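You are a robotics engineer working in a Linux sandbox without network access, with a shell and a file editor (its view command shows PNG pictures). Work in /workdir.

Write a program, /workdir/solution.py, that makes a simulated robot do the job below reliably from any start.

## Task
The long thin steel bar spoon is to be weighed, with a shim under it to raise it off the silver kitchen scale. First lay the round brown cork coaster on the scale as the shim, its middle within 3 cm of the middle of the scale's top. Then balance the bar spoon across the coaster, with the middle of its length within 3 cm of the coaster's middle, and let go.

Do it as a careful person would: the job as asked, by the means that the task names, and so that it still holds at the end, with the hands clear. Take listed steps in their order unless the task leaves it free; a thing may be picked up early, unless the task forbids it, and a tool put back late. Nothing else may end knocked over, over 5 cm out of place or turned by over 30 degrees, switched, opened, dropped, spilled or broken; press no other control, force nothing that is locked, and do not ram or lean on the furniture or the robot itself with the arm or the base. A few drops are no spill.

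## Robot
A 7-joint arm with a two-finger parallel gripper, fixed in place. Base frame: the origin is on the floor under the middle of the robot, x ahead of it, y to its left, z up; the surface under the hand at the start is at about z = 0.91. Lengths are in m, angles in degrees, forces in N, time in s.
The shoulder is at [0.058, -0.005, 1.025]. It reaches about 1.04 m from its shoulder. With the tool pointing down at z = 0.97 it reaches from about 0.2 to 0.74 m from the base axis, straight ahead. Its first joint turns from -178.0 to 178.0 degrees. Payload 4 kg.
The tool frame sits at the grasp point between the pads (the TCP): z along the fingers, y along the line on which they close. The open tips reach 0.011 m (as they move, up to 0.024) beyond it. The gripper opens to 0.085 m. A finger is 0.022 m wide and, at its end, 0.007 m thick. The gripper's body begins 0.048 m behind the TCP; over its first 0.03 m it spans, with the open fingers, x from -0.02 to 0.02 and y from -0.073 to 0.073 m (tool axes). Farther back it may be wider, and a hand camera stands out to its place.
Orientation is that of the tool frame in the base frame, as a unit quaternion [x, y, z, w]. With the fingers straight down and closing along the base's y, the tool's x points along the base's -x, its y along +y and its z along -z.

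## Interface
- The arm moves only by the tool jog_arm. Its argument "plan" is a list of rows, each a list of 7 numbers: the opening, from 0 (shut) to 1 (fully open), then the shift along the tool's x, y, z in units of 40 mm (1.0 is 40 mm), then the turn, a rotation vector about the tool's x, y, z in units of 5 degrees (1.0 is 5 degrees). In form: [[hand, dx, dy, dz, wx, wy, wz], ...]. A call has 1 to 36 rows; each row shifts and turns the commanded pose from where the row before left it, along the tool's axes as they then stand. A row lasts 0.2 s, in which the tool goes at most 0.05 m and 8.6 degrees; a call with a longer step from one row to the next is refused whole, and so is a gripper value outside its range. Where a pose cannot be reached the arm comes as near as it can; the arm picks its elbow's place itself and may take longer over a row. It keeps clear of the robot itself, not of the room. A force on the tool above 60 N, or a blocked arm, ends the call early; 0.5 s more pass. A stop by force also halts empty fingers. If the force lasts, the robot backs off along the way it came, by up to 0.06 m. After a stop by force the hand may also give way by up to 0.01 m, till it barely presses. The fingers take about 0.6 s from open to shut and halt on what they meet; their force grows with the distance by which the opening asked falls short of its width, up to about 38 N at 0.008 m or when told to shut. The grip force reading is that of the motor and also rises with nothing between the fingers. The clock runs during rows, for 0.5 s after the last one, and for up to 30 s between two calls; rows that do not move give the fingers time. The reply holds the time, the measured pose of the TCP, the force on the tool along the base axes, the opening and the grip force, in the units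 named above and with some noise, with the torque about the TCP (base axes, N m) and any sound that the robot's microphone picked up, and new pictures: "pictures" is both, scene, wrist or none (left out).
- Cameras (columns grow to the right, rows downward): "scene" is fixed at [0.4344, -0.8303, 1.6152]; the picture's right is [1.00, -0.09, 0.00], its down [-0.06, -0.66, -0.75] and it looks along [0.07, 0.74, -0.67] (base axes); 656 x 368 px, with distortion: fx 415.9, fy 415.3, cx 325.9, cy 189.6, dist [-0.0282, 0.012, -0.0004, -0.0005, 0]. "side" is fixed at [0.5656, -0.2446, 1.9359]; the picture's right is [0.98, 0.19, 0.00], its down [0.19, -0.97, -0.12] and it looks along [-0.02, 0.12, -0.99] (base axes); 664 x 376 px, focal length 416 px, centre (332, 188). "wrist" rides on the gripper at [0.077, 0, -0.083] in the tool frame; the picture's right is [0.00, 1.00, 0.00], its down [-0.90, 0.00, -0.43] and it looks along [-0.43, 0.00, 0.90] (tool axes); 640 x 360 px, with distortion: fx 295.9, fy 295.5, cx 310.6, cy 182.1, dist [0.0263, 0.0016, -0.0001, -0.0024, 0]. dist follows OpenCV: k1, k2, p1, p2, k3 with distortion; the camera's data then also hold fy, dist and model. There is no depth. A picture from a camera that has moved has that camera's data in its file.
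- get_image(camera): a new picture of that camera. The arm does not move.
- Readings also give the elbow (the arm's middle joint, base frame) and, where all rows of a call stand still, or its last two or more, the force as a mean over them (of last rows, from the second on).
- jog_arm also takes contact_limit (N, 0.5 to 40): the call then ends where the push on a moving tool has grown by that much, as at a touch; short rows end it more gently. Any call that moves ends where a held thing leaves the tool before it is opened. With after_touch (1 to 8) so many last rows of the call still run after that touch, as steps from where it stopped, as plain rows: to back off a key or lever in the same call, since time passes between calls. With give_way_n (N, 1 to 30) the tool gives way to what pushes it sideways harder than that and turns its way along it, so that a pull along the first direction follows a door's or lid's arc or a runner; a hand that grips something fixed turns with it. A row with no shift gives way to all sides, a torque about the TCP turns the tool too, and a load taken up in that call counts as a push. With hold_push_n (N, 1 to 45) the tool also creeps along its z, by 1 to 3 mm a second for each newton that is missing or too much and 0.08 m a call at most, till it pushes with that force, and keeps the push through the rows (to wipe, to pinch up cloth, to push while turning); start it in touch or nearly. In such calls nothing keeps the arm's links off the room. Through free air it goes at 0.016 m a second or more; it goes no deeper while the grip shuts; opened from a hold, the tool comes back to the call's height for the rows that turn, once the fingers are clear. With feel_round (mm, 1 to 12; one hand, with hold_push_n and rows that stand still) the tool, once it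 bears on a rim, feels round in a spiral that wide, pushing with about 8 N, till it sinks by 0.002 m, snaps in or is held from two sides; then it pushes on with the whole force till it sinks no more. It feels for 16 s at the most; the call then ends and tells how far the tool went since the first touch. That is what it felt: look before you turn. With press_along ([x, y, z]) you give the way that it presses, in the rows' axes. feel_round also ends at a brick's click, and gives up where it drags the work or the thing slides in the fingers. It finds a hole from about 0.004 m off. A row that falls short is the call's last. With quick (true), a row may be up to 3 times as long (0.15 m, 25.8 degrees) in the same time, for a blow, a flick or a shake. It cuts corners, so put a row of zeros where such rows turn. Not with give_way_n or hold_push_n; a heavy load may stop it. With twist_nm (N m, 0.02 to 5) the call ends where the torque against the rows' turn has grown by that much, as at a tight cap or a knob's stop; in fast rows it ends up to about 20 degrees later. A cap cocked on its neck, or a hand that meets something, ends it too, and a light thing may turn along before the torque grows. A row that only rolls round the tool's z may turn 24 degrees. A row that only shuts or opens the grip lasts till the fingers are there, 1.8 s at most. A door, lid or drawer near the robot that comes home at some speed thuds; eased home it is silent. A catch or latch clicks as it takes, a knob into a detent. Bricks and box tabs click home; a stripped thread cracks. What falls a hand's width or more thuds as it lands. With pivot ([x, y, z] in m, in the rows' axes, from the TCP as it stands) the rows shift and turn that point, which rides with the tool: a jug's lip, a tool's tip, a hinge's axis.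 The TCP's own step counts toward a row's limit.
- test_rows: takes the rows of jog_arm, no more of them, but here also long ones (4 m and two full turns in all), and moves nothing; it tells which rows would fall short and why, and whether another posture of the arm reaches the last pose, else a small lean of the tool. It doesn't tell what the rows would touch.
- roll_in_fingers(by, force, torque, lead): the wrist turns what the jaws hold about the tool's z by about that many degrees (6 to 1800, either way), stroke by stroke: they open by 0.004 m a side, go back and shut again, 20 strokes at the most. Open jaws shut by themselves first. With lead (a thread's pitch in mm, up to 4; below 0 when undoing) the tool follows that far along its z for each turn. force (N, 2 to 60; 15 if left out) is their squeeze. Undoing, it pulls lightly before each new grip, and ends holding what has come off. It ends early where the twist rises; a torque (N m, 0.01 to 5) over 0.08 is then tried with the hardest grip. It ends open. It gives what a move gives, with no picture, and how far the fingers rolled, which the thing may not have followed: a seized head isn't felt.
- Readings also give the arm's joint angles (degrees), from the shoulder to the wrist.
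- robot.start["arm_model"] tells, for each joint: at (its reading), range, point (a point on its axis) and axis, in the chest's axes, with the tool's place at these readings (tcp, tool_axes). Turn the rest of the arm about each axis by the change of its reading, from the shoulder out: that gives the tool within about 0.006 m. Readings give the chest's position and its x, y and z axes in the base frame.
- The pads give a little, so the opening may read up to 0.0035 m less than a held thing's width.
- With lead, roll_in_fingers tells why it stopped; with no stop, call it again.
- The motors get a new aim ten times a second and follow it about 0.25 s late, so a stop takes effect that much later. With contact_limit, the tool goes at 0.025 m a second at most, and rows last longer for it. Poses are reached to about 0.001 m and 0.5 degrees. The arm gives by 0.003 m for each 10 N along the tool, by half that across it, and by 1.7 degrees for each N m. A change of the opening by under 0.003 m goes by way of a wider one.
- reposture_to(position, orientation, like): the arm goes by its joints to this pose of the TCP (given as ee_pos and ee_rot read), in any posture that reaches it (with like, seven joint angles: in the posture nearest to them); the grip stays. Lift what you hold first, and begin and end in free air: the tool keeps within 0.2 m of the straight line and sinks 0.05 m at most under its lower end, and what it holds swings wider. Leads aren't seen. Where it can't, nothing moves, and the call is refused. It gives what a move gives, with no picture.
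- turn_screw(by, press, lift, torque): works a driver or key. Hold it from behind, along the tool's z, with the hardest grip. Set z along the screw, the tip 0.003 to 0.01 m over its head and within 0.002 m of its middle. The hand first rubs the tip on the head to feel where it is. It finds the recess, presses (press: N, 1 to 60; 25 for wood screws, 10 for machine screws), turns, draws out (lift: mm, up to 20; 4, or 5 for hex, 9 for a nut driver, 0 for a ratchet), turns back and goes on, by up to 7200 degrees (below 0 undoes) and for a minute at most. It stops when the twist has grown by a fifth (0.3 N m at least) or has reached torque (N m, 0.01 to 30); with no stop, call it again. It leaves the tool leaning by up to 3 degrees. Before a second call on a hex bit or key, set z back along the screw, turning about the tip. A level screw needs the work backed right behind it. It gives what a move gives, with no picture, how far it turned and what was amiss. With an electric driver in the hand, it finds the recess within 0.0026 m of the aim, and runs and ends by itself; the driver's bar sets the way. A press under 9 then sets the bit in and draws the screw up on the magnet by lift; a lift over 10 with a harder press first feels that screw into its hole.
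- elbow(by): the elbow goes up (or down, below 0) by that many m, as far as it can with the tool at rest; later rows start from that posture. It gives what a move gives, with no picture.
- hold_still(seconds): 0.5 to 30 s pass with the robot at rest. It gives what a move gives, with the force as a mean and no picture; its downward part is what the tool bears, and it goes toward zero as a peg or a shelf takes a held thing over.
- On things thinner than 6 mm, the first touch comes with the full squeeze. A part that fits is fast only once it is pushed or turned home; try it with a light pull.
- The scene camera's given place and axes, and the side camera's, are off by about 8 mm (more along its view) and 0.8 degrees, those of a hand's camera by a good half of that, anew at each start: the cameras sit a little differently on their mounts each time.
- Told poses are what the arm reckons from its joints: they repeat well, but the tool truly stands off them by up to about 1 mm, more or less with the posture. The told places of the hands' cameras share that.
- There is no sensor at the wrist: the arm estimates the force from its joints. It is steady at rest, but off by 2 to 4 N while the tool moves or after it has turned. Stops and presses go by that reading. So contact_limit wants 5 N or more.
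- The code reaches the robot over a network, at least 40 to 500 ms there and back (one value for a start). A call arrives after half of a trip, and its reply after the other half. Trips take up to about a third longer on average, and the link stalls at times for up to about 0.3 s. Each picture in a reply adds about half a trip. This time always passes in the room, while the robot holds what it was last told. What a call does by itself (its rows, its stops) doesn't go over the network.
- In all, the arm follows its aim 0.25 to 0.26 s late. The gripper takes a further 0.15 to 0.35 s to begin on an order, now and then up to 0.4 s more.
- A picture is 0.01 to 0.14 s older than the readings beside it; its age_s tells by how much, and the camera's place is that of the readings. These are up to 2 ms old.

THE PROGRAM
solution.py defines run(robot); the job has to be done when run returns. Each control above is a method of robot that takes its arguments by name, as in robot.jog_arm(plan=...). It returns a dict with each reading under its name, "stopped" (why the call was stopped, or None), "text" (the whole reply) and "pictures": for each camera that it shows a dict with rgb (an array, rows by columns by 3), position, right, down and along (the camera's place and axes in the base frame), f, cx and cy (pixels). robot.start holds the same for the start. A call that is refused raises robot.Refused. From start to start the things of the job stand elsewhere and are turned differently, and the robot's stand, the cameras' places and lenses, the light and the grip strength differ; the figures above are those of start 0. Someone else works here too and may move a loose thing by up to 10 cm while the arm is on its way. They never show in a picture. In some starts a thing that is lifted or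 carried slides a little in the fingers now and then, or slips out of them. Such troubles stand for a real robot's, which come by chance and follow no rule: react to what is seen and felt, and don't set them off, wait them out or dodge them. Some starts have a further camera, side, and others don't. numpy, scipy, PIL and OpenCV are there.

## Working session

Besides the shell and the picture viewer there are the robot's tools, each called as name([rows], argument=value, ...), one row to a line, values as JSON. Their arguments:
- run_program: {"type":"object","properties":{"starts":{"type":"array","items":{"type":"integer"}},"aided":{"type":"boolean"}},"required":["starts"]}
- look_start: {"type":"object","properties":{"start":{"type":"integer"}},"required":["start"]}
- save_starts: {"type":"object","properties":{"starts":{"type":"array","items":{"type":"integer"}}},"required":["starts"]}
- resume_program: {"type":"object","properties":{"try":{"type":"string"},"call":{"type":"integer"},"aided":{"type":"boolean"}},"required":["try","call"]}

Start 0 reads:
time_s: 0.0
ee_pos: [0.3887, -0.2213, 1.1797]
ee_rot: [0.0, 1.0, 0.0, 0.0]
ft_force: [0.0, 0.0, 0.0]
ft_torque: [0.0, 0.0, 0.0]
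width: 0.0853
gripper_force: 0.1
joint angles: [-21.3, 11.7, 17.3, 69.0, -3.5, 99.7, -142.2]
elbow: [0.1389, -0.0369, 1.4359]
chest position: [0.0, 0.0001, 1.0249]
chest axes: [[1.0, -0.0002, 0.0], [0.0002, 1.0, 0.0], [0.0, 0.0, 1.0]]
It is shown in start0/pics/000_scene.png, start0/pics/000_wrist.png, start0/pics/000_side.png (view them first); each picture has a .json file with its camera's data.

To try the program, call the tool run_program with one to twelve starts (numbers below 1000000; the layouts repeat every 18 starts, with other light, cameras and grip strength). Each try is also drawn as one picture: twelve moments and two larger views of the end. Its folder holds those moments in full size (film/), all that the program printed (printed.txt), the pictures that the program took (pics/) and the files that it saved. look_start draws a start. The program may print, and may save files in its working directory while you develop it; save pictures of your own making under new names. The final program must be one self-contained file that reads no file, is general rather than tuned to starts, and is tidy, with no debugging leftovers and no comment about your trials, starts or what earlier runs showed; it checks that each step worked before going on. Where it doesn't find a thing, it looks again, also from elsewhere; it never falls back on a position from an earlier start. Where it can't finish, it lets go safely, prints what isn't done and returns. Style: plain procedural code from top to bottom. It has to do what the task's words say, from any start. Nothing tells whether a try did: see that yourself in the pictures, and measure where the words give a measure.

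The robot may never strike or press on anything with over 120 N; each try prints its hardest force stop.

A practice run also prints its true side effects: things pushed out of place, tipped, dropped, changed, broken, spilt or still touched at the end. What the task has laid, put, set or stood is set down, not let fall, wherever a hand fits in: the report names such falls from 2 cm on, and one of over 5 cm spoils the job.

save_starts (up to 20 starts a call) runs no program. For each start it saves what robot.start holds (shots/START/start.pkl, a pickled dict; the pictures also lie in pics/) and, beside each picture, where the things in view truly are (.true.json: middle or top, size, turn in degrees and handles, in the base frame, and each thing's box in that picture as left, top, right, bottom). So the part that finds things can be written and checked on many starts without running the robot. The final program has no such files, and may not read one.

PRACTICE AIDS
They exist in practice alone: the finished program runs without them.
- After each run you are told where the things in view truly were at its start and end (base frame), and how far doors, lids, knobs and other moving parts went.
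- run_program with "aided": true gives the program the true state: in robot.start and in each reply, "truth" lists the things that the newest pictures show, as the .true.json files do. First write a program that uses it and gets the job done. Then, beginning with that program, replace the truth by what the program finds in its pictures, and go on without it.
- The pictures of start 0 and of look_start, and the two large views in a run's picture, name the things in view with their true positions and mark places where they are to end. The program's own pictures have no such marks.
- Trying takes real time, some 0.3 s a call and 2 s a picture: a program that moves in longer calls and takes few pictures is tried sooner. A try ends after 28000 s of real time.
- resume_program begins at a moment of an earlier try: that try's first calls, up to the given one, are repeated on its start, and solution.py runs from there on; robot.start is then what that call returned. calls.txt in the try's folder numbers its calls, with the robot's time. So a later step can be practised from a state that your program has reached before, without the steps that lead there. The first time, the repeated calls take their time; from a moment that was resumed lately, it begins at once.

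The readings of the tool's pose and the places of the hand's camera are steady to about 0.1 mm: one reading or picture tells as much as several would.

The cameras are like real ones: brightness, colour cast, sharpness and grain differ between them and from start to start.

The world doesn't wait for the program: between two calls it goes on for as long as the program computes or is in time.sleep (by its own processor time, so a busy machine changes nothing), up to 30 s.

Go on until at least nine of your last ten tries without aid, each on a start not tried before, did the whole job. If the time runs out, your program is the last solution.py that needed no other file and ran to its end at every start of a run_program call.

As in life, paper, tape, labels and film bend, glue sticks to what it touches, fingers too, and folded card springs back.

```bash
cd /workdir; ls -laR . | head -50; cat start0/pics/*.json; nproc; python3 -c "import cv2, scipy, numpy; print(cv2.__version__, scipy.__version__, numpy.__version__)"
```

```text
.:
total 16
drwxr-xr-x  4 agent agent 4096 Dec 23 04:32 .
drwxr-xr-x 22 root  root  4096 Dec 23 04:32 ..
drwxr-xr-x  2 agent agent 4096 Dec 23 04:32 pics
drwxr-xr-x  3 agent agent 4096 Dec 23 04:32 start0

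./pics:
total 8
drwxr-xr-x 2 agent agent 4096 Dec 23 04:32 .
drwxr-xr-x 4 agent agent 4096 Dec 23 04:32 ..

./start0:
total 12
drwxr-xr-x 3 agent agent 4096 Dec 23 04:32 .
drwxr-xr-x 4 agent agent 4096 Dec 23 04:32 ..
drwxr-xr-x 2 agent agent 4096 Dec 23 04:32 pics

./start0/pics:
total 1140
drwxr-xr-x 2 agent agent   4096 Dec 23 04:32 .
drwxr-xr-x 3 agent agent   4096 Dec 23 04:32 ..
-rw-r--r-- 1 agent agent    276 Jan  1  1970 000_scene.json
-rw-r--r-- 1 agent agent 394080 Jan  1  1970 000_scene.png
-rw-r--r-- 1 agent agent    197 Jan  1  1970 000_side.json
-rw-r--r-- 1 agent agent 391904 Jan  1  1970 000_side.png
-rw-r--r-- 1 agent agent    275 Jan  1  1970 000_wrist.json
-rw-r--r-- 1 agent agent 352519 Jan  1  1970 000_wrist.png
{"position": [0.4344, -0.8303, 1.6152], "right": [0.996, -0.0898, 0.0], "down": [-0.0598, -0.6626, -0.7465], "along": [0.067, 0.7435, -0.6653], "f": 415.9, "cx": 325.9, "cy": 189.6, "fy": 415.3, "dist": [-0.0282, 0.012, -0.0004, -0.0005, 0], "model": "radial", "age_s": 0.067}{"position": [0.5656, -0.2446, 1.9359], "right": [0.9813, 0.1925, 0.0], "down": [0.1912, -0.9745, -0.1172], "along": [-0.0226, 0.115, -0.9931], "f": 416.5, "cx": 332.0, "cy": 188.0, "age_s": 0.091}{"position": [0.3119, -0.2207, 1.2631], "right": [0.0008, 1.0, 0.0019], "down": [0.9024, -0.0015, 0.4308], "along": [0.4308, 0.0013, -0.9024], "f": 295.9, "cx": 310.6, "cy": 182.1, "fy": 295.5, "dist": [0.0263, 0.0016, -0.0001, -0.0024, 0], "model": "radial", "age_s": 0.028}2
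4.12.0 1.16.1 2.3.5
```

View /workdir/start0/pics/000_scene.png

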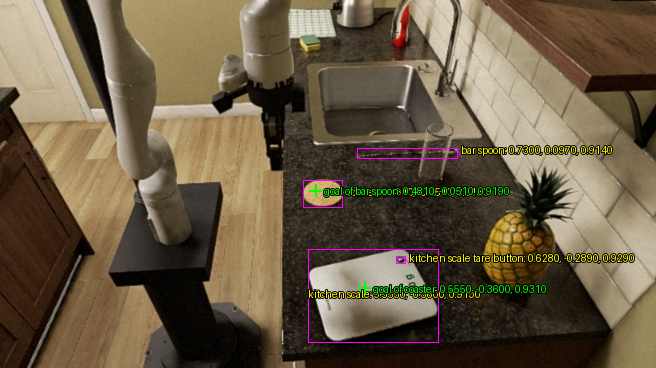

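View /workdir/start0/pics/000_wrist.png

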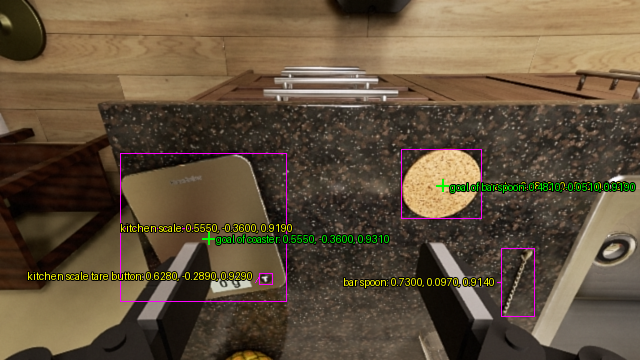

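View /workdir/start0/pics/000_side.png

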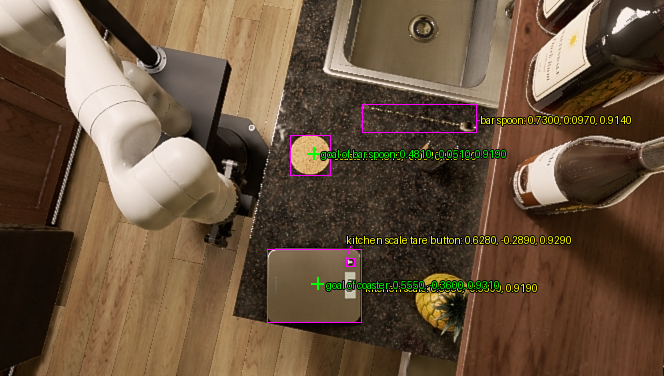

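save_starts(starts=[0,1,2,3,4,5,6,7,8,9,10,11,12,13,14,15,16,17])

```text
shots/0: start.pkl, pics/000_scene.true.json, pics/000_wrist.true.json, pics/000_side.true.json
shots/1: start.pkl, pics/000_scene.true.json, pics/000_wrist.true.json, pics/000_side.true.json
shots/2: start.pkl, pics/000_scene.true.json, pics/000_wrist.true.json, pics/000_side.true.json
shots/3: start.pkl, pics/000_scene.true.json, pics/000_wrist.true.json, pics/000_side.true.json
shots/4: start.pkl, pics/000_scene.true.json, pics/000_wrist.true.json, pics/000_side.true.json
shots/5: start.pkl, pics/000_scene.true.json, pics/000_wrist.true.json, pics/000_side.true.json
shots/6: start.pkl, pics/000_scene.true.json, pics/000_wrist.true.json, pics/000_side.true.json
shots/7: start.pkl, pics/000_scene.true.json, pics/000_wrist.true.json, pics/000_side.true.json
shots/8: start.pkl, pics/000_scene.true.json, pics/000_wrist.true.json, pics/000_side.true.json
shots/9: start.pkl, pics/000_scene.true.json, pics/000_wrist.true.json, pics/000_side.true.json
shots/10: start.pkl, pics/000_scene.true.json, pics/000_wrist.true.json, pics/000_side.true.json
shots/11: start.pkl, pics/000_scene.true.json, pics/000_wrist.true.json, pics/000_side.true.json
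shots/12: start.pkl, pics/000_scene.true.json, pics/000_wrist.true.json, pics/000_side.true.json
shots/13: start.pkl, pics/000_scene.true.json, pics/000_wrist.true.json, pics/000_side.true.json
shots/14: start.pkl, pics/000_scene.true.json, pics/000_wrist.true.json, pics/000_side.true.json
shots/15: start.pkl, pics/000_scene.true.json, pics/000_wrist.true.json, pics/000_side.true.json
shots/16: start.pkl, pics/000_scene.true.json, pics/000_wrist.true.json, pics/000_side.true.json
shots/17: start.pkl, pics/000_scene.true.json, pics/000_wrist.true.json, pics/000_side.true.json
```

```bash
cd /workdir; ls shots/0 shots/0/pics; cat shots/0/pics/*.true.json; echo; python3 -c "
import pickle,numpy as np
s=pickle.load(open('shots/0/start.pkl','rb'))
for k,v in s.items():
    if k=='pictures':
        for c,p in v.items(): print(c,{a:(b.shape if a=='rgb' else b) for a,b in p.items()})
    else: print(k,':',v)
"
```

```text
shots/0:
pics
start.pkl

shots/0/pics:
000_scene.json
000_scene.png
000_scene.true.json
000_side.json
000_side.png
000_side.true.json
000_wrist.json
000_wrist.png
000_wrist.true.json
{"time_s": 0.0, "things": [{"name": "coaster", "centre": [0.481, -0.051, 0.913], "size": [0.1, 0.1, 0.006], "yaw": -88.0, "tilt": 0, "foot_top_z": [0.91, 0.916], "box": [303, 180, 342, 207]}, {"name": "kitchen scale", "centre": [0.555, -0.36, 0.919], "size": [0.17, 0.22, 0.018], "yaw": 101.0, "tilt": 0, "foot_top_z": [0.91, 0.928], "box": [308, 249, 438, 342]}, {"name": "bar spoon", "centre": [0.73, 0.097, 0.914], "size": [0.29, 0.024, 0.007], "yaw": 0.0, "tilt": 0, "foot_top_z": [0.91, 0.917], "handles": [[0.687, 0.097, 0.913]], "box": [357, 148, 457, 158]}, {"name": "kitchen scale tare button", "centre": [0.628, -0.289, 0.929], "handles": [[0.628, -0.289, 0.931]], "moves": "slides",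 "axis": [0.0, 0.0, -1.0], "now": -0.0, "shut_open": [0.0, 0.002], "box": [396, 256, 405, 263]}]}{"time_s": 0.0, "things": [{"name": "coaster", "centre": [0.481, -0.051, 0.913], "size": [0.1, 0.1, 0.006], "yaw": -88.0, "tilt": 0, "foot_top_z": [0.91, 0.916], "box": [290, 135, 330, 175]}, {"name": "kitchen scale", "centre": [0.555, -0.36, 0.919], "size": [0.17, 0.22, 0.018], "yaw": 101.0, "tilt": 0, "foot_top_z": [0.91, 0.928], "box": [267, 249, 361, 322]}, {"name": "bar spoon", "centre": [0.73, 0.097, 0.914], "size": [0.29, 0.024, 0.007], "yaw": 0.0, "tilt": 0, "foot_top_z": [0.91, 0.917], "handles": [[0.687, 0.097, 0.913]], "box": [362, 104, 476, 132]}, {"name": "kitchen scale tare button", "centre": [0.628, -0.289, 0.929], "handles": [[0.628, -0.289, 0.931]], "moves": "slides", "axis": [0.0, 0.0, -1.0], "now": -0.0, "shut_open": [0.0, 0.002], "box": [346, 258, 354, 266]}]}{"time_s": 0.0, "things": [{"name": "coaster", "centre": [0.481, -0.051, 0.913], "size": [0.1, 0.1, 0.006], "yaw": -88.0, "tilt": 0, "foot_top_z": [0.91, 0.916], "box": [401, 149, 481, 218]}, {"name": "kitchen scale", "centre": [0.555, -0.36, 0.919], "size": [0.17, 0.22, 0.018], "yaw": 101.0, "tilt": 0, "foot_top_z": [0.91, 0.928], "box": [120, 153, 286, 301]}, {"name": "bar spoon", "centre": [0.73, 0.097, 0.914], "size": [0.29, 0.024, 0.007], "yaw": 0.0, "tilt": 0, "foot_top_z": [0.91, 0.917], "handles": [[0.687, 0.097, 0.913]], "box": [501, 248, 534, 316]}, {"name": "kitchen scale tare button", "centre": [0.628, -0.289, 0.929], "handles": [[0.628, -0.289, 0.931]], "moves": "slides", "axis": [0.0, 0.0, -1.0], "now": -0.0, "shut_open": [0.0, 0.002], "box": [259, 273, 272, 284]}]}
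stopped : None
text : time_s: 0.0
ee_pos: [0.3887, -0.2213, 1.1797]
ee_rot: [0.0, 1.0, 0.0, 0.0]
ft_force: [0.0, 0.0, 0.0]
ft_torque: [0.0, 0.0, 0.0]
width: 0.0853
gripper_force: 0.1
joint angles: [-21.3, 11.7, 17.3, 69.0, -3.5, 99.7, -142.2]
elbow: [0.1389, -0.0369, 1.4359]
chest position: [0.0, 0.0001, 1.0249]
chest axes: [[1.0, -0.0002, 0.0], [0.0002, 1.0, 0.0], [0.0, 0.0, 1.0]]
time_s : 0.0
ee_pos : [0.3887, -0.2213, 1.1797]
ee_rot : [0.0, 1.0, 0.0, 0.0]
ft_force : [0.0, 0.0, 0.0]
ft_torque : [0.0, 0.0, 0.0]
width : 0.0853
gripper_force : 0.1
joint angles : [-21.3, 11.7, 17.3, 69.0, -3.5, 99.7, -142.2]
elbow : [0.1389, -0.0369, 1.4359]
chest position : [0.0, 0.0001, 1.0249]
chest axes : [[1.0, -0.0002, 0.0], [0.0002, 1.0, 0.0], [0.0, 0.0, 1.0]]
scene {'position': array([ 0.4344, -0.8303,  1.6152]), 'right': array([ 0.996 , -0.0898,  0.    ]), 'down': array([-0.0598, -0.6626, -0.7465]), 'along': array([ 0.067 ,  0.7435, -0.6653]), 'f': 415.9, 'cx': 325.9, 'cy': 189.6, 'fy': 415.3, 'dist': array([-0.0282,  0.012 , -0.0004, -0.0005,  0.    ]), 'model': 'radial', 'age_s': 0.067, 'rgb': (368, 656, 3)}
wrist {'position': array([ 0.3119, -0.2207,  1.2631]), 'right': array([8.0e-04, 1.0e+00, 1.9e-03]), 'down': array([ 0.9024, -0.0015,  0.4308]), 'along': array([ 0.4308,  0.0013, -0.9024]), 'f': 295.9, 'cx': 310.6, 'cy': 182.1, 'fy': 295.5, 'dist': array([ 0.0263,  0.0016, -0.0001, -0.0024,  0.    ]), 'model': 'radial', 'age_s': 0.028, 'rgb': (360, 640, 3)}
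side {'position': array([ 0.5656, -0.2446,  1.9359]), 'right': array([0.9813, 0.1925, 0.    ]), 'down': array([ 0.1912, -0.9745, -0.1172]), 'along': array([-0.0226,  0.115 , -0.9931]), 'f': 416.5, 'cx': 332.0, 'cy': 188.0, 'age_s': 0.091, 'rgb': (376, 664, 3)}
arm_model : {'at': [-21.31, 11.74, 17.35, 69.02, -3.54, 99.73, -142.23], 'range': [[-175.0, 175.0], [-126.0, 126.0], [-175.0, 175.0], [2.0, 145.0], [-175.0, 175.0], [-117.0, 117.0], [-175.0, 175.0]], 'point': [[0.06, 0.0, -0.1284], [0.058, -0.005, 0.0], [0.0956, -0.0265, 0.206], [0.1394, -0.0371, 0.4116], [0.3058, -0.1578, 0.4465], [0.3885, -0.2215, 0.4644], [0.3887, -0.2214, 0.2969]], 'axis': [[0.0, 0.0, 1.0], [0.3635, 0.9316, 0.0], [-0.1895, 0.0739, -0.9791], [0.6189, 0.7831, -0.0606], [-0.7796, 0.603, -0.1693], [0.6118, 0.791, 0.0002], [-0.0003, 0.0, 1.0]], 'slides': [False, False, False, False, False, False, False], 'tcp': [0.3887, -0.2214, 0.1549], 'tool_axes': [[-1.0, -0.0008, -0.0003], [-0.0008, 1.0, 0.0], [0.0003, 0.0, -1.0]]}
```

```bash
cd /workdir; mkdir -p dev; cat > dev/sheet.py <<'E'
import pickle,numpy as np,cv2,sys
def sheet(starts,name):
    rows=[]
    for i in starts:
        s=pickle.load(open(f'shots/{i}/start.pkl','rb'))
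        r=[]
        for c in ['scene','wrist','side']:
            im=np.zeros((380,670,3),np.uint8)
            if c in s['pictures']:
                a=s['pictures'][c]['rgb']; h,w=a.shape[:2]
                im[:min(h,380),:min(w,670)]=a[:380,:670]
                cv2.putText(im,f'{i} {w}x{h}',(5,20),0,.6,(255,255,0),2)
            r.append(im)
        rows.append(np.hstack(r))
    cv2.imwrite(name,np.vstack(rows)[:,:,::-1])
if __name__=='__main__':
    for k in range(6): sheet(range(3*k,3*k+3),f'dev/sheet{k}.png')
E
python3 dev/sheet.py
```

```text
(no output)
```

View /workdir/dev/sheet0.png

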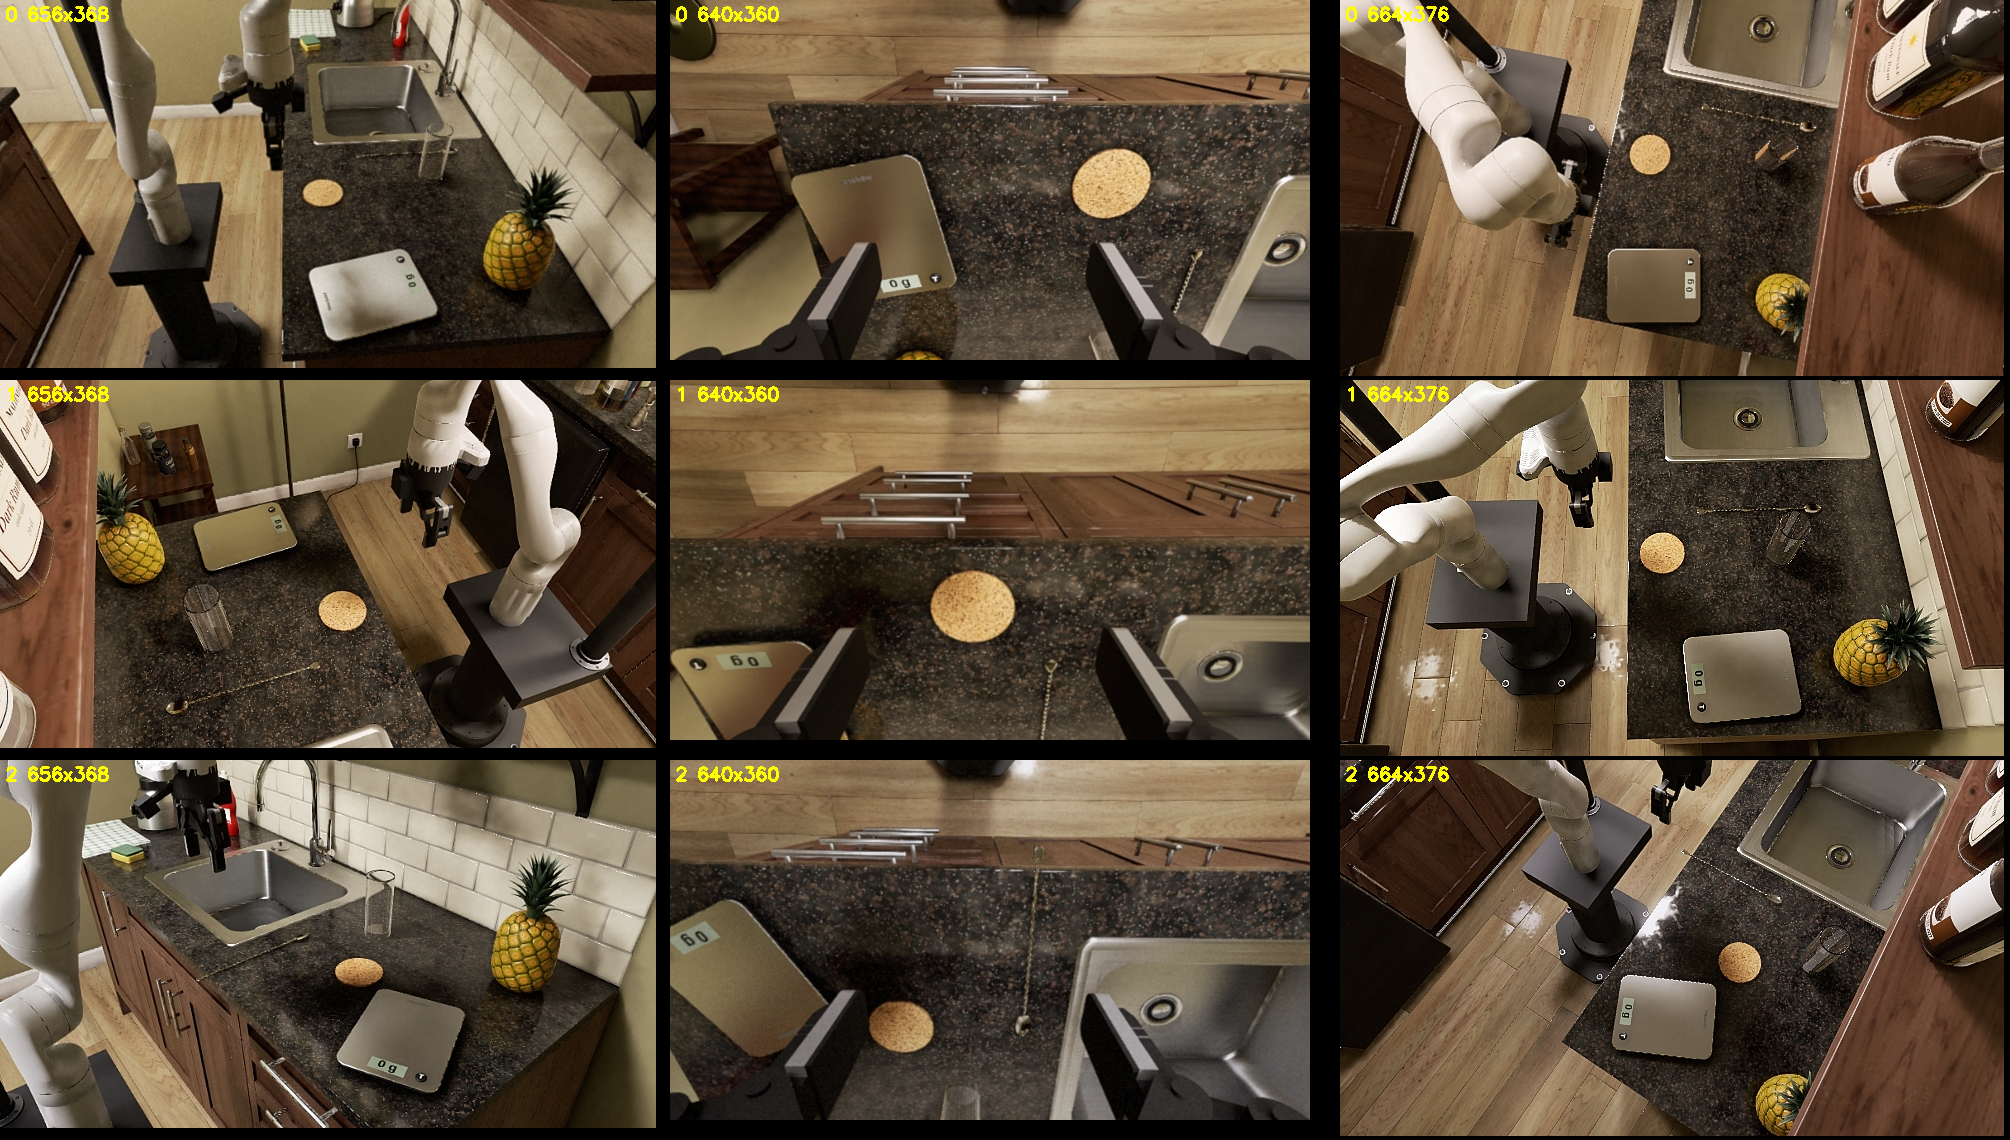

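View /workdir/dev/sheet1.png

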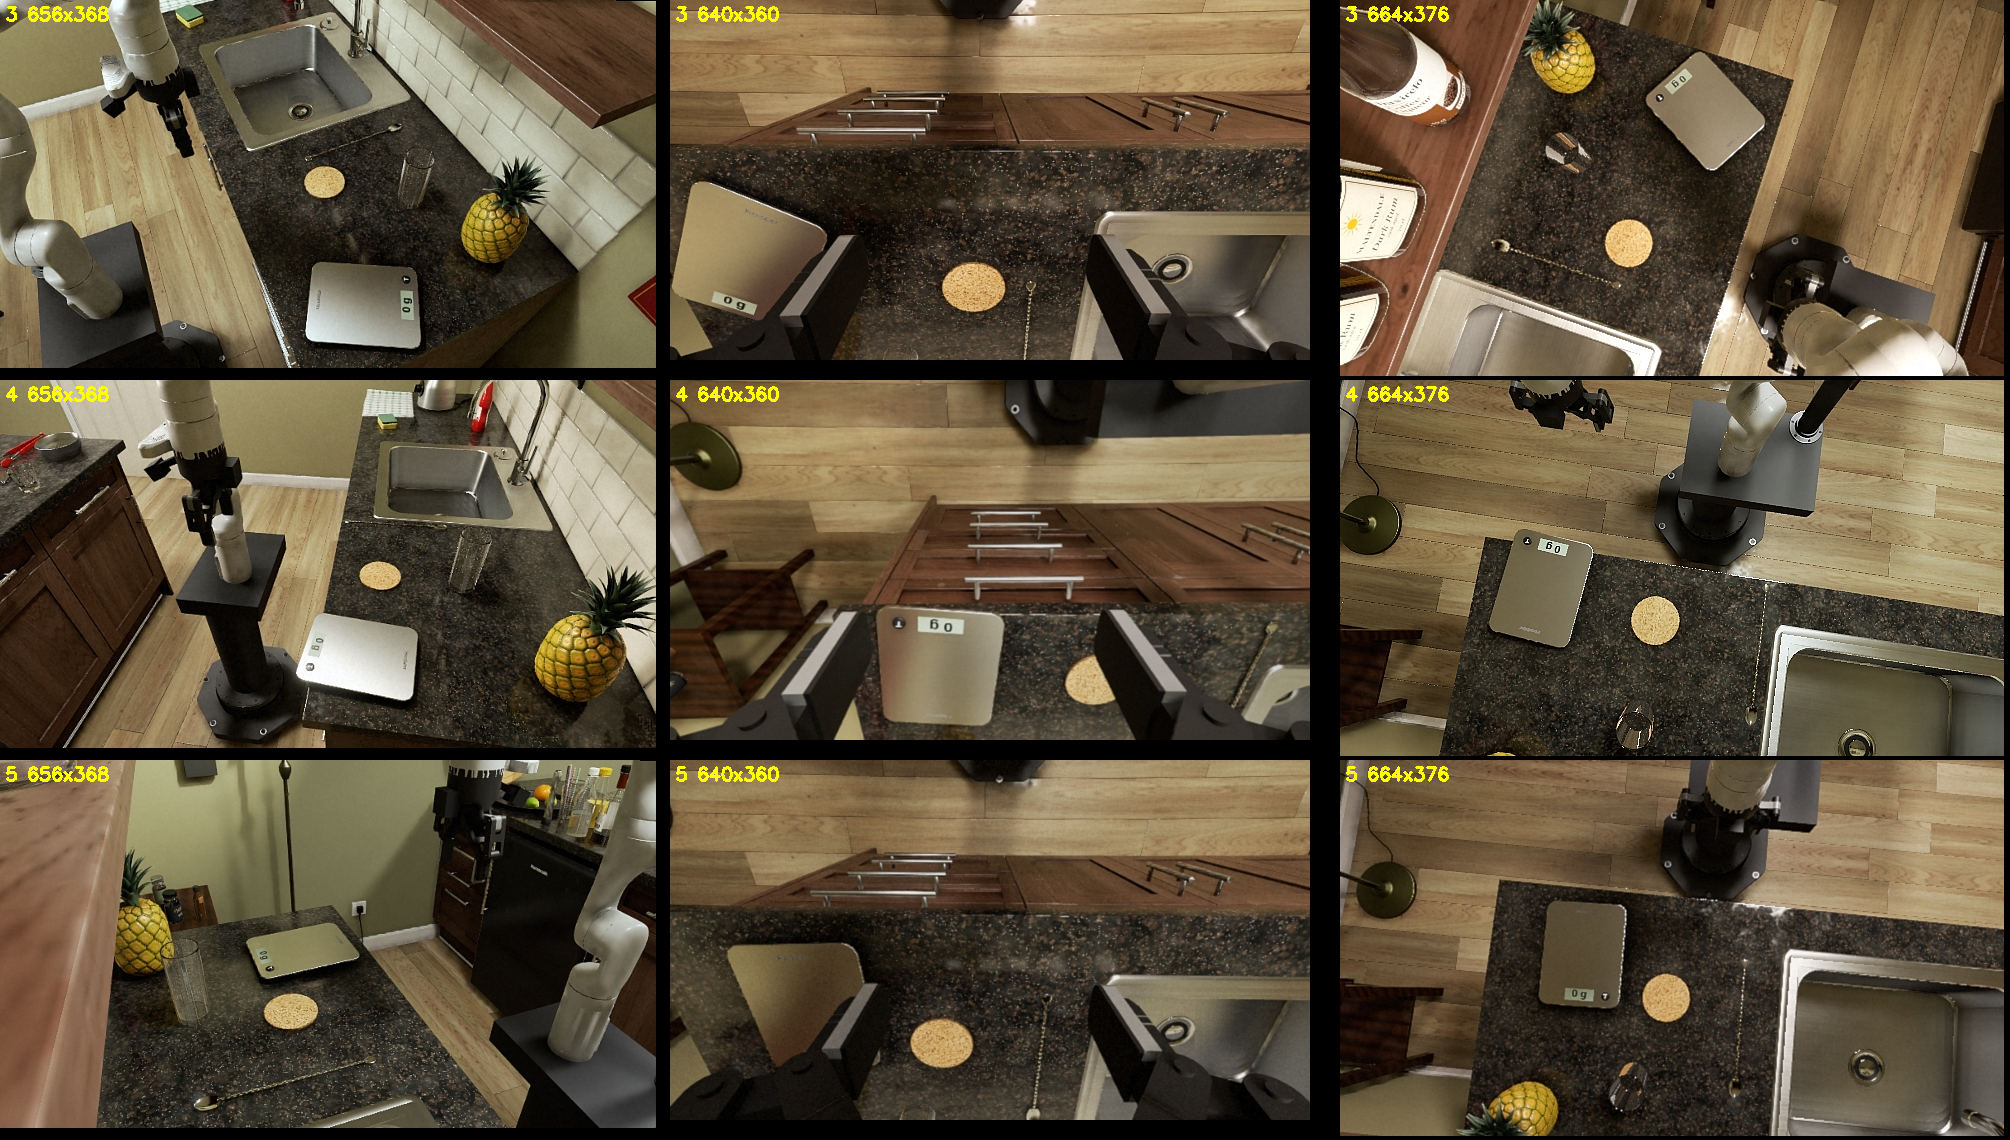

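View /workdir/dev/sheet2.png

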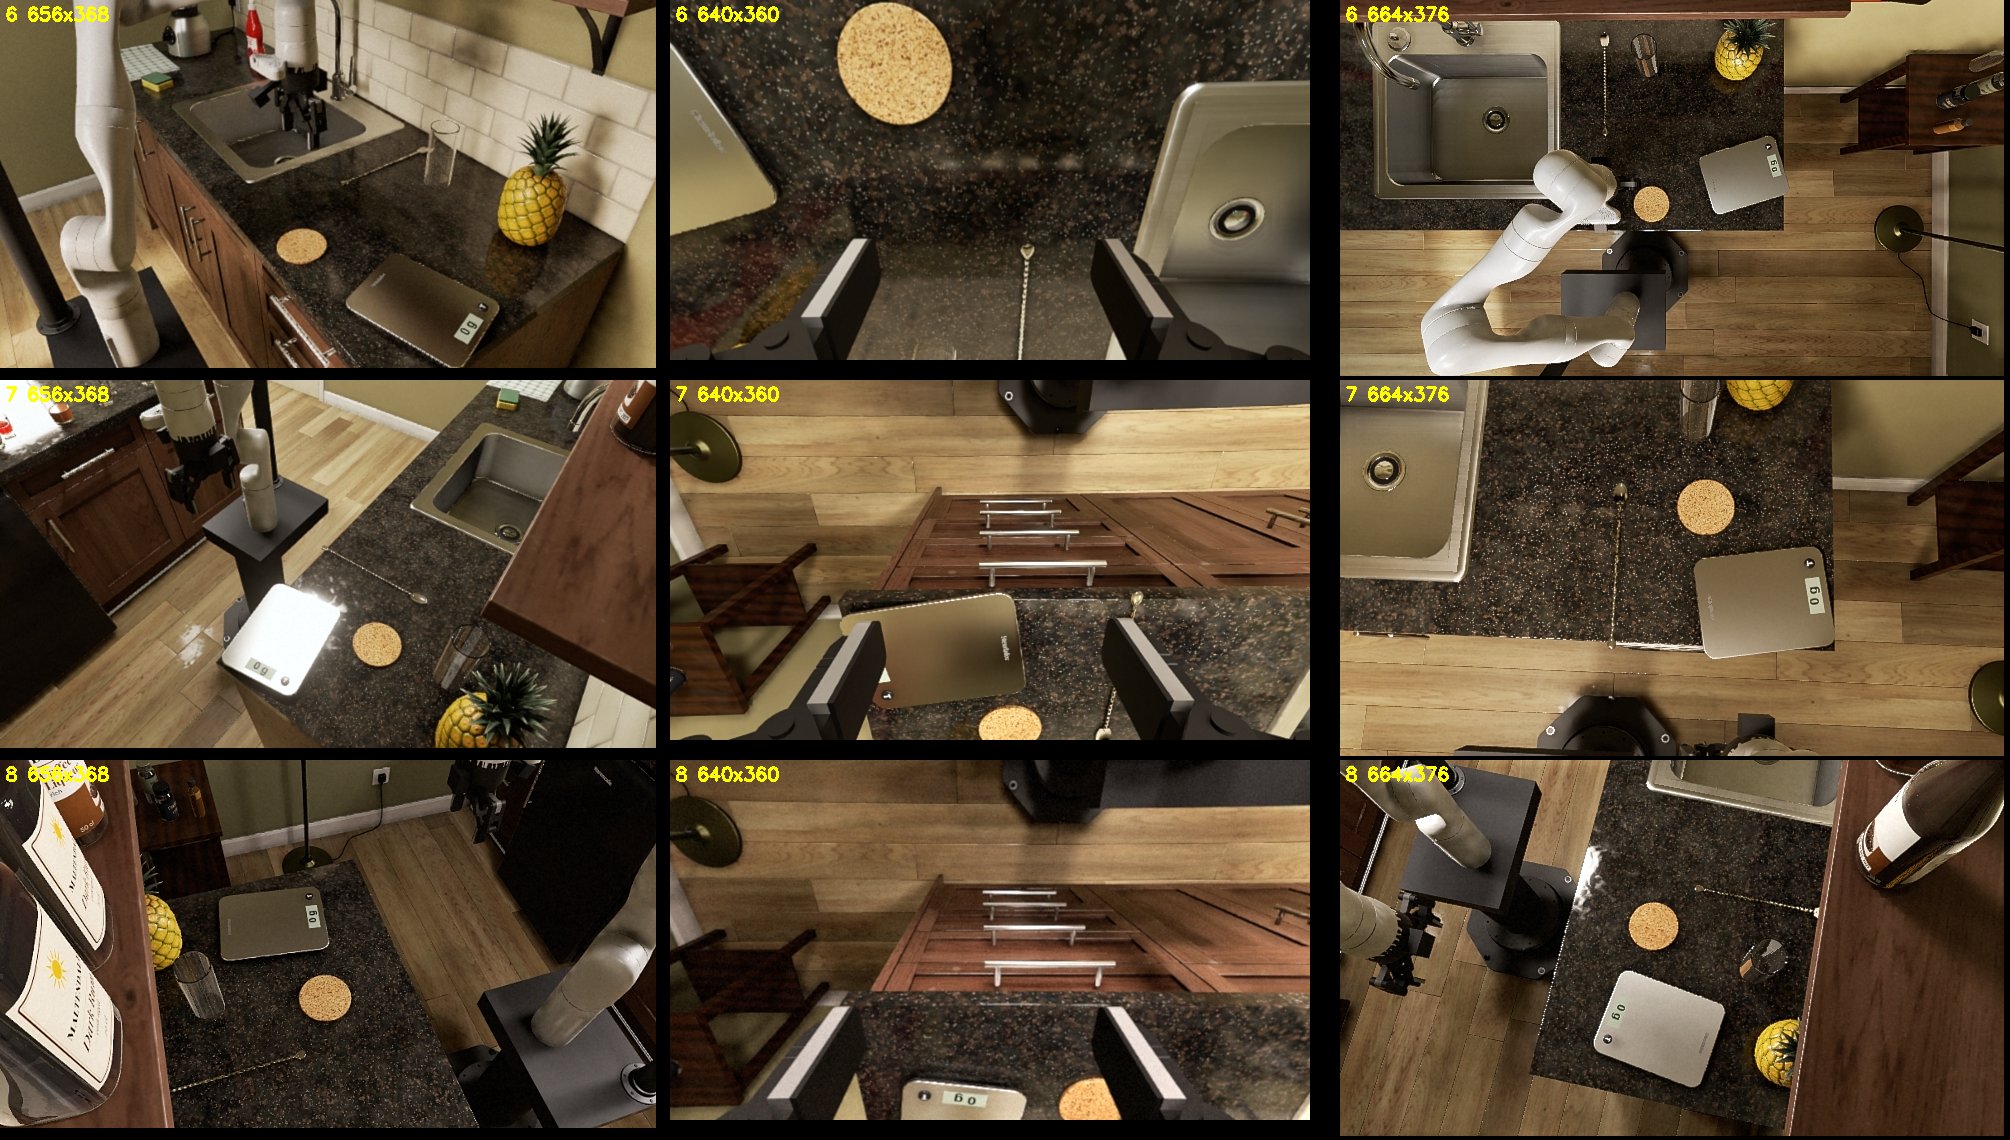

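```bash
cd /workdir; cat > dev/tab.py <<'E'
import pickle,numpy as np,json,glob,sys
for i in range(18):
    s=pickle.load(open(f'shots/{i}/start.pkl','rb'))
    T={}
    for f in glob.glob(f'shots/{i}/pics/*.true.json'):
        for t in json.load(open(f))['things']: T[t['name']]=t
    print(i,s['ee_pos'],s['ee_rot'],'chest',s['chest position'],s['joint angles'])
    for n,t in T.items(): print('    ',n,t['centre'],t.get('size'),t.get('yaw'),t.get('tilt'),t.get('foot_top_z'),t.get('handles'))
E
python3 dev/tab.py
```

```text
0 [0.3887, -0.2213, 1.1797] [0.0, 1.0, 0.0, 0.0] chest [0.0, 0.0001, 1.0249] [-21.3, 11.7, 17.3, 69.0, -3.5, 99.7, -142.2]
     coaster [0.481, -0.051, 0.913] [0.1, 0.1, 0.006] -88.0 0 [0.91, 0.916] None
     kitchen scale [0.555, -0.36, 0.919] [0.17, 0.22, 0.018] 101.0 0 [0.91, 0.928] None
     bar spoon [0.73, 0.097, 0.914] [0.29, 0.024, 0.007] 0.0 0 [0.91, 0.917] [[0.687, 0.097, 0.913]]
     kitchen scale tare button [0.628, -0.289, 0.929] None None None None [[0.628, -0.289, 0.931]]
1 [0.3754, -0.0195, 1.136] [0.001, 1.0, 0.0, 0.0] chest [-0.0001, 0.0002, 1.0248] [108.4, -34.3, 66.0, 91.2, 31.8, 102.3, 140.7]
     coaster [0.506, -0.03, 0.913] [0.1, 0.1, 0.006] 177.0 0 [0.91, 0.916] None
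     kitchen scale [0.657, -0.305, 0.919] [0.17, 0.22, 0.018] -86.0 0 [0.91, 0.928] None
     bar spoon [0.734, 0.074, 0.914] [0.29, 0.024, 0.007] 0.0 0 [0.91, 0.917] [[0.691, 0.074, 0.913]]
     tall glass [0.767, -0.04, 0.985] [0.064, 0.062, 0.15] -90.0 0 [0.91, 1.06] None
     kitchen scale tare button [0.575, -0.366, 0.929] None None None None [[0.575, -0.366, 0.931]]
2 [0.3761, 0.0211, 1.1938] [0.001, 1.0, 0.0, 0.001] chest [-0.0001, -0.0001, 1.0248] [111.8, -24.7, 71.4, 80.0, 24.5, 106.8, 145.3]
     coaster [0.626, -0.099, 0.913] [0.1, 0.1, 0.006] 76.0 0 [0.91, 0.916] None
     kitchen scale [0.545, -0.301, 0.919] [0.17, 0.22, 0.018] -65.0 0 [0.91, 0.928] None
     bar spoon [0.494, 0.092, 0.914] [0.29, 0.024, 0.007] 0.0 11 [0.908, 0.92] [[0.451, 0.091, 0.913]]
3 [0.3766, -0.0063, 1.1897] [0.0, 1.0, 0.0, 0.001] chest [0.0001, 0.0001, 1.0249] [-117.0, -25.9, -72.0, 77.8, -26.0, 108.7, -142.0]
     coaster [0.657, -0.016, 0.913] [0.1, 0.1, 0.006] -72.0 0 [0.91, 0.916] None
     kitchen scale [0.592, -0.338, 0.919] [0.17, 0.22, 0.018] 61.0 0 [0.91, 0.928] None
     bar spoon [0.789, 0.075, 0.914] [0.29, 0.024, 0.007] 0.0 0 [0.91, 0.917] [[0.746, 0.075, 0.913]]
4 [0.2054, -0.3149, 1.1697] [0.002, 1.0, 0.0, 0.001] chest [-0.0, -0.0001, 1.0248] [-41.3, 4.4, 27.1, 79.7, -2.0, 96.4, -112.1]
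     coaster [0.499, -0.136, 0.913] [0.1, 0.1, 0.006] -156.0 0 [0.91, 0.916] None
     kitchen scale [0.467, -0.377, 0.919] [0.17, 0.22, 0.018] -95.0 0 [0.91, 0.928] None
     bar spoon [0.533, 0.085, 0.914] [0.29, 0.024, 0.007] 0.0 0 [0.91, 0.917] [[0.49, 0.085, 0.913]]
     kitchen scale tare button [0.376, -0.424, 0.929] None None None None [[0.376, -0.424, 0.931]]
5 [0.37, -0.065, 1.1868] [0.0, 1.0, 0.001, -0.001] chest [0.0001, 0.0, 1.0247] [1.5, 0.6, 13.9, 80.1, -0.2, 99.4, -167.6]
     coaster [0.649, -0.13, 0.913] [0.1, 0.1, 0.006] 167.0 0 [0.91, 0.916] None
     kitchen scale [0.574, -0.314, 0.919] [0.17, 0.22, 0.018] 92.0 0 [0.91, 0.928] None
     bar spoon [0.695, 0.031, 0.914] [0.29, 0.024, 0.007] 0.0 0 [0.91, 0.917] [[0.652, 0.031, 0.913]]
     kitchen scale tare button [0.658, -0.257, 0.929] None None None None [[0.658, -0.257, 0.931]]
6 [0.4596, -0.0191, 1.1146] [0.0, 1.0, 0.0, 0.0] chest [-0.0001, 0.0, 1.0248] [51.1, 33.7, 96.9, 82.2, -34.0, 100.3, -139.6]
     coaster [0.404, -0.098, 0.913] [0.1, 0.1, 0.006] 119.0 0 [0.91, 0.916] None
     kitchen scale [0.485, -0.356, 0.919] [0.17, 0.22, 0.018] 17.0 0 [0.91, 0.928] None
     bar spoon [0.743, 0.033, 0.914] [0.29, 0.024, 0.007] 0.0 0 [0.91, 0.917] [[0.7, 0.033, 0.913]]
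     tall glass [0.792, -0.09, 0.985] [0.064, 0.062, 0.15] -90.0 0 [0.91, 1.06] None
     top back bar drawer [0.575, -0.193, 0.787] None None None None [[0.33, -0.193, 0.805]]
7 [0.247, -0.2833, 1.1476] [0.001, 1.0, 0.0, 0.0] chest [0.0, -0.0001, 1.0248] [-56.8, 3.5, 0.0, 84.3, 0.0, 92.3, -123.3]
     coaster [0.619, -0.246, 0.913] [0.1, 0.1, 0.006] -1.0 0 [0.91, 0.916] None
     kitchen scale [0.455, -0.347, 0.919] [0.17, 0.22, 0.018] 9.0 0 [0.91, 0.928] None
     bar spoon [0.511, -0.095, 0.914] [0.29, 0.024, 0.007] 0.0 0 [0.91, 0.917] [[0.468, -0.095, 0.913]]
     kitchen scale tare button [0.523, -0.423, 0.929] None None None None [[0.523, -0.423, 0.931]]
8 [0.2284, -0.2989, 1.1309] [0.0, 1.0, 0.0, 0.0] chest [-0.0, -0.0, 1.0247] [-59.3, 3.9, 1.7, 86.9, -0.1, 89.2, -119.0]
     coaster [0.553, -0.134, 0.913] [0.1, 0.1, 0.006] -159.0 0 [0.91, 0.916] None
     kitchen scale [0.608, -0.332, 0.919] [0.17, 0.22, 0.018] -98.0 0 [0.91, 0.928] None
     bar spoon [0.763, -0.036, 0.914] [0.29, 0.024, 0.007] 0.0 0 [0.91, 0.917] [[0.72, -0.036, 0.913]]
     kitchen scale tare button [0.515, -0.374, 0.929] None None None None [[0.515, -0.374, 0.931]]
9 [0.436, -0.1472, 1.1137] [0.0, 1.0, 0.0, 0.0] chest [0.0001, -0.0, 1.0246] [2.5, 12.8, 31.6, 80.9, -6.7, 88.1, -151.4]
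     coaster [0.85, 0.068, 0.913] [0.1, 0.1, 0.006] -180.0 0 [0.91, 0.916] None
     kitchen scale [0.55, -0.374, 0.919] [0.17, 0.22, 0.018] -46.0 0 [0.91, 0.928] None
     bar spoon [0.715, -0.033, 0.914] [0.29, 0.024, 0.007] 0.0 0 [0.91, 0.917] [[0.672, -0.033, 0.913]]
     top back bar drawer [0.625, -0.193, 0.787] None None None None [[0.38, -0.193, 0.805]]
     kitchen scale tare button [0.527, -0.473, 0.929] None None None None [[0.527, -0.473, 0.931]]
     tall glass [0.81, -0.09, 0.985] [0.064, 0.062, 0.15] -90.0 0 [0.91, 1.06] None
10 [0.3759, 0.0119, 1.1558] [0.0, 1.0, 0.0, 0.0] chest [-0.0, 0.0001, 1.0249] [110.7, -28.9, 68.9, 87.5, 27.5, 102.2, 141.8]
     coaster [0.579, -0.033, 0.913] [0.1, 0.1, 0.006] -117.0 0 [0.91, 0.916] None
     kitchen scale [0.55, -0.276, 0.919] [0.17, 0.22, 0.018] -157.0 0 [0.91, 0.928] None
     bar spoon [0.645, 0.065, 0.914] [0.29, 0.024, 0.007] 0.0 0 [0.91, 0.917] [[0.602, 0.065, 0.913]]
     kitchen scale tare button [0.465, -0.219, 0.929] None None None None [[0.465, -0.219, 0.931]]
     tall glass [0.731, -0.09, 0.985] [0.064, 0.062, 0.15] -90.0 0 [0.91, 1.06] None
11 [0.3672, 0.0802, 1.1792] [0.0, 1.0, 0.0, 0.0] chest [0.0001, -0.0001, 1.0244] [113.1, -15.3, 78.0, 82.9, 15.3, 100.1, 147.1]
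     coaster [0.484, -0.058, 0.913] [0.1, 0.1, 0.006] -18.0 0 [0.91, 0.916] None
     kitchen scale [0.476, -0.342, 0.919] [0.17, 0.22, 0.018] 49.0 0 [0.91, 0.928] None
     bar spoon [0.602, 0.096, 0.914] [0.29, 0.024, 0.007] 0.0 0 [0.91, 0.917] [[0.559, 0.096, 0.913]]
     tall glass [0.679, -0.09, 0.985] [0.064, 0.062, 0.15] -90.0 0 [0.91, 1.06] None
12 [0.3533, -0.1289, 1.1846] [-0.001, 1.0, 0.001, 0.0] chest [-0.0, -0.0002, 1.0249] [-1.3, 0.8, 23.4, 80.4, -0.4, 99.0, -155.2]
     coaster [0.382, -0.032, 0.913] [0.1, 0.1, 0.006] 59.0 0 [0.91, 0.916] None
     kitchen scale [0.535, -0.292, 0.919] [0.17, 0.22, 0.018] 136.0 0 [0.91, 0.928] None
     bar spoon [0.52, 0.152, 0.914] [0.29, 0.024, 0.007] 0.0 0 [0.91, 0.917] [[0.477, 0.152, 0.913]]
     kitchen scale tare button [0.555, -0.192, 0.929] None None None None [[0.555, -0.192, 0.931]]
     tall glass [0.686, -0.04, 0.985] [0.064, 0.062, 0.15] -90.0 0 [0.91, 1.06] None
13 [0.3275, -0.1844, 1.194] [0.0, 1.0, 0.0, 0.001] chest [-0.0001, 0.0, 1.0248] [-13.2, 1.6, 22.7, 77.8, -0.7, 100.6, -144.2]
     coaster [0.557, -0.042, 0.913] [0.1, 0.1, 0.006] -68.0 0 [0.91, 0.916] None
     kitchen scale [0.481, -0.306, 0.919] [0.17, 0.22, 0.018] 27.0 0 [0.91, 0.928] None
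     bar spoon [0.564, 0.117, 0.914] [0.29, 0.024, 0.007] 0.0 0 [0.91, 0.917] [[0.521, 0.117, 0.913]]
     kitchen scale tare button [0.569, -0.358, 0.929] None None None None [[0.569, -0.358, 0.931]]
14 [0.3672, 0.0822, 1.1656] [0.001, 1.0, 0.0, 0.0] chest [-0.0002, -0.0, 1.0248] [114.8, -18.0, 76.3, 85.5, 17.7, 98.4, 143.4]
     coaster [0.763, -0.122, 0.913] [0.1, 0.1, 0.006] 159.0 0 [0.91, 0.916] None
     kitchen scale [0.424, -0.423, 0.919] [0.17, 0.22, 0.018] 103.0 0 [0.91, 0.928] None
     bar spoon [0.648, 0.043, 0.914] [0.29, 0.024, 0.007] 0.0 0 [0.91, 0.917] [[0.605, 0.043, 0.913]]
15 [0.4172, -0.1926, 1.1182] [0.001, 1.0, 0.0, -0.001] chest [-0.0001, -0.0001, 1.0249] [-5.8, 13.1, 30.0, 79.6, -6.4, 89.1, -144.8]
     coaster [0.497, 0.094, 0.913] [0.1, 0.1, 0.006] 98.0 0 [0.91, 0.916] None
     kitchen scale [0.632, -0.119, 0.919] [0.17, 0.22, 0.018] 114.0 0 [0.91, 0.928] None
     bar spoon [0.684, 0.186, 0.914] [0.29, 0.024, 0.007] 0.0 0 [0.91, 0.917] [[0.641, 0.186, 0.913]]
     kitchen scale tare button [0.687, -0.033, 0.929] None None None None [[0.687, -0.033, 0.931]]
     top back bar drawer [0.675, -0.143, 0.787] None None None None [[0.43, -0.143, 0.805]]
16 [0.3279, -0.1845, 1.1822] [0.0, 1.0, 0.0, 0.0] chest [0.0, -0.0, 1.0248] [-13.4, 1.5, 22.3, 80.2, -0.5, 98.5, -144.4]
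     coaster [0.479, -0.037, 0.913] [0.1, 0.1, 0.006] 29.0 0 [0.91, 0.916] None
     kitchen scale [0.479, -0.256, 0.919] [0.17, 0.22, 0.018] 16.0 0 [0.91, 0.928] None
     bar spoon [0.481, 0.107, 0.914] [0.29, 0.024, 0.007] 0.0 0 [0.91, 0.917] [[0.438, 0.107, 0.913]]
     kitchen scale tare button [0.556, -0.323, 0.929] None None None None [[0.556, -0.323, 0.931]]
17 [0.3754, 0.0291, 1.1791] [0.001, 1.0, 0.0, 0.001] chest [0.0, -0.0, 1.0249] [113.2, -26.2, 70.3, 82.9, 25.5, 104.9, 142.0]
     coaster [0.754, -0.176, 0.913] [0.1, 0.1, 0.006] -138.0 0 [0.91, 0.916] None
     kitchen scale [0.52, -0.326, 0.919] [0.17, 0.22, 0.018] -15.0 0 [0.91, 0.928] None
     bar spoon [0.743, 0.088, 0.914] [0.29, 0.024, 0.007] 0.0 0 [0.91, 0.917] [[0.7, 0.088, 0.913]]
```

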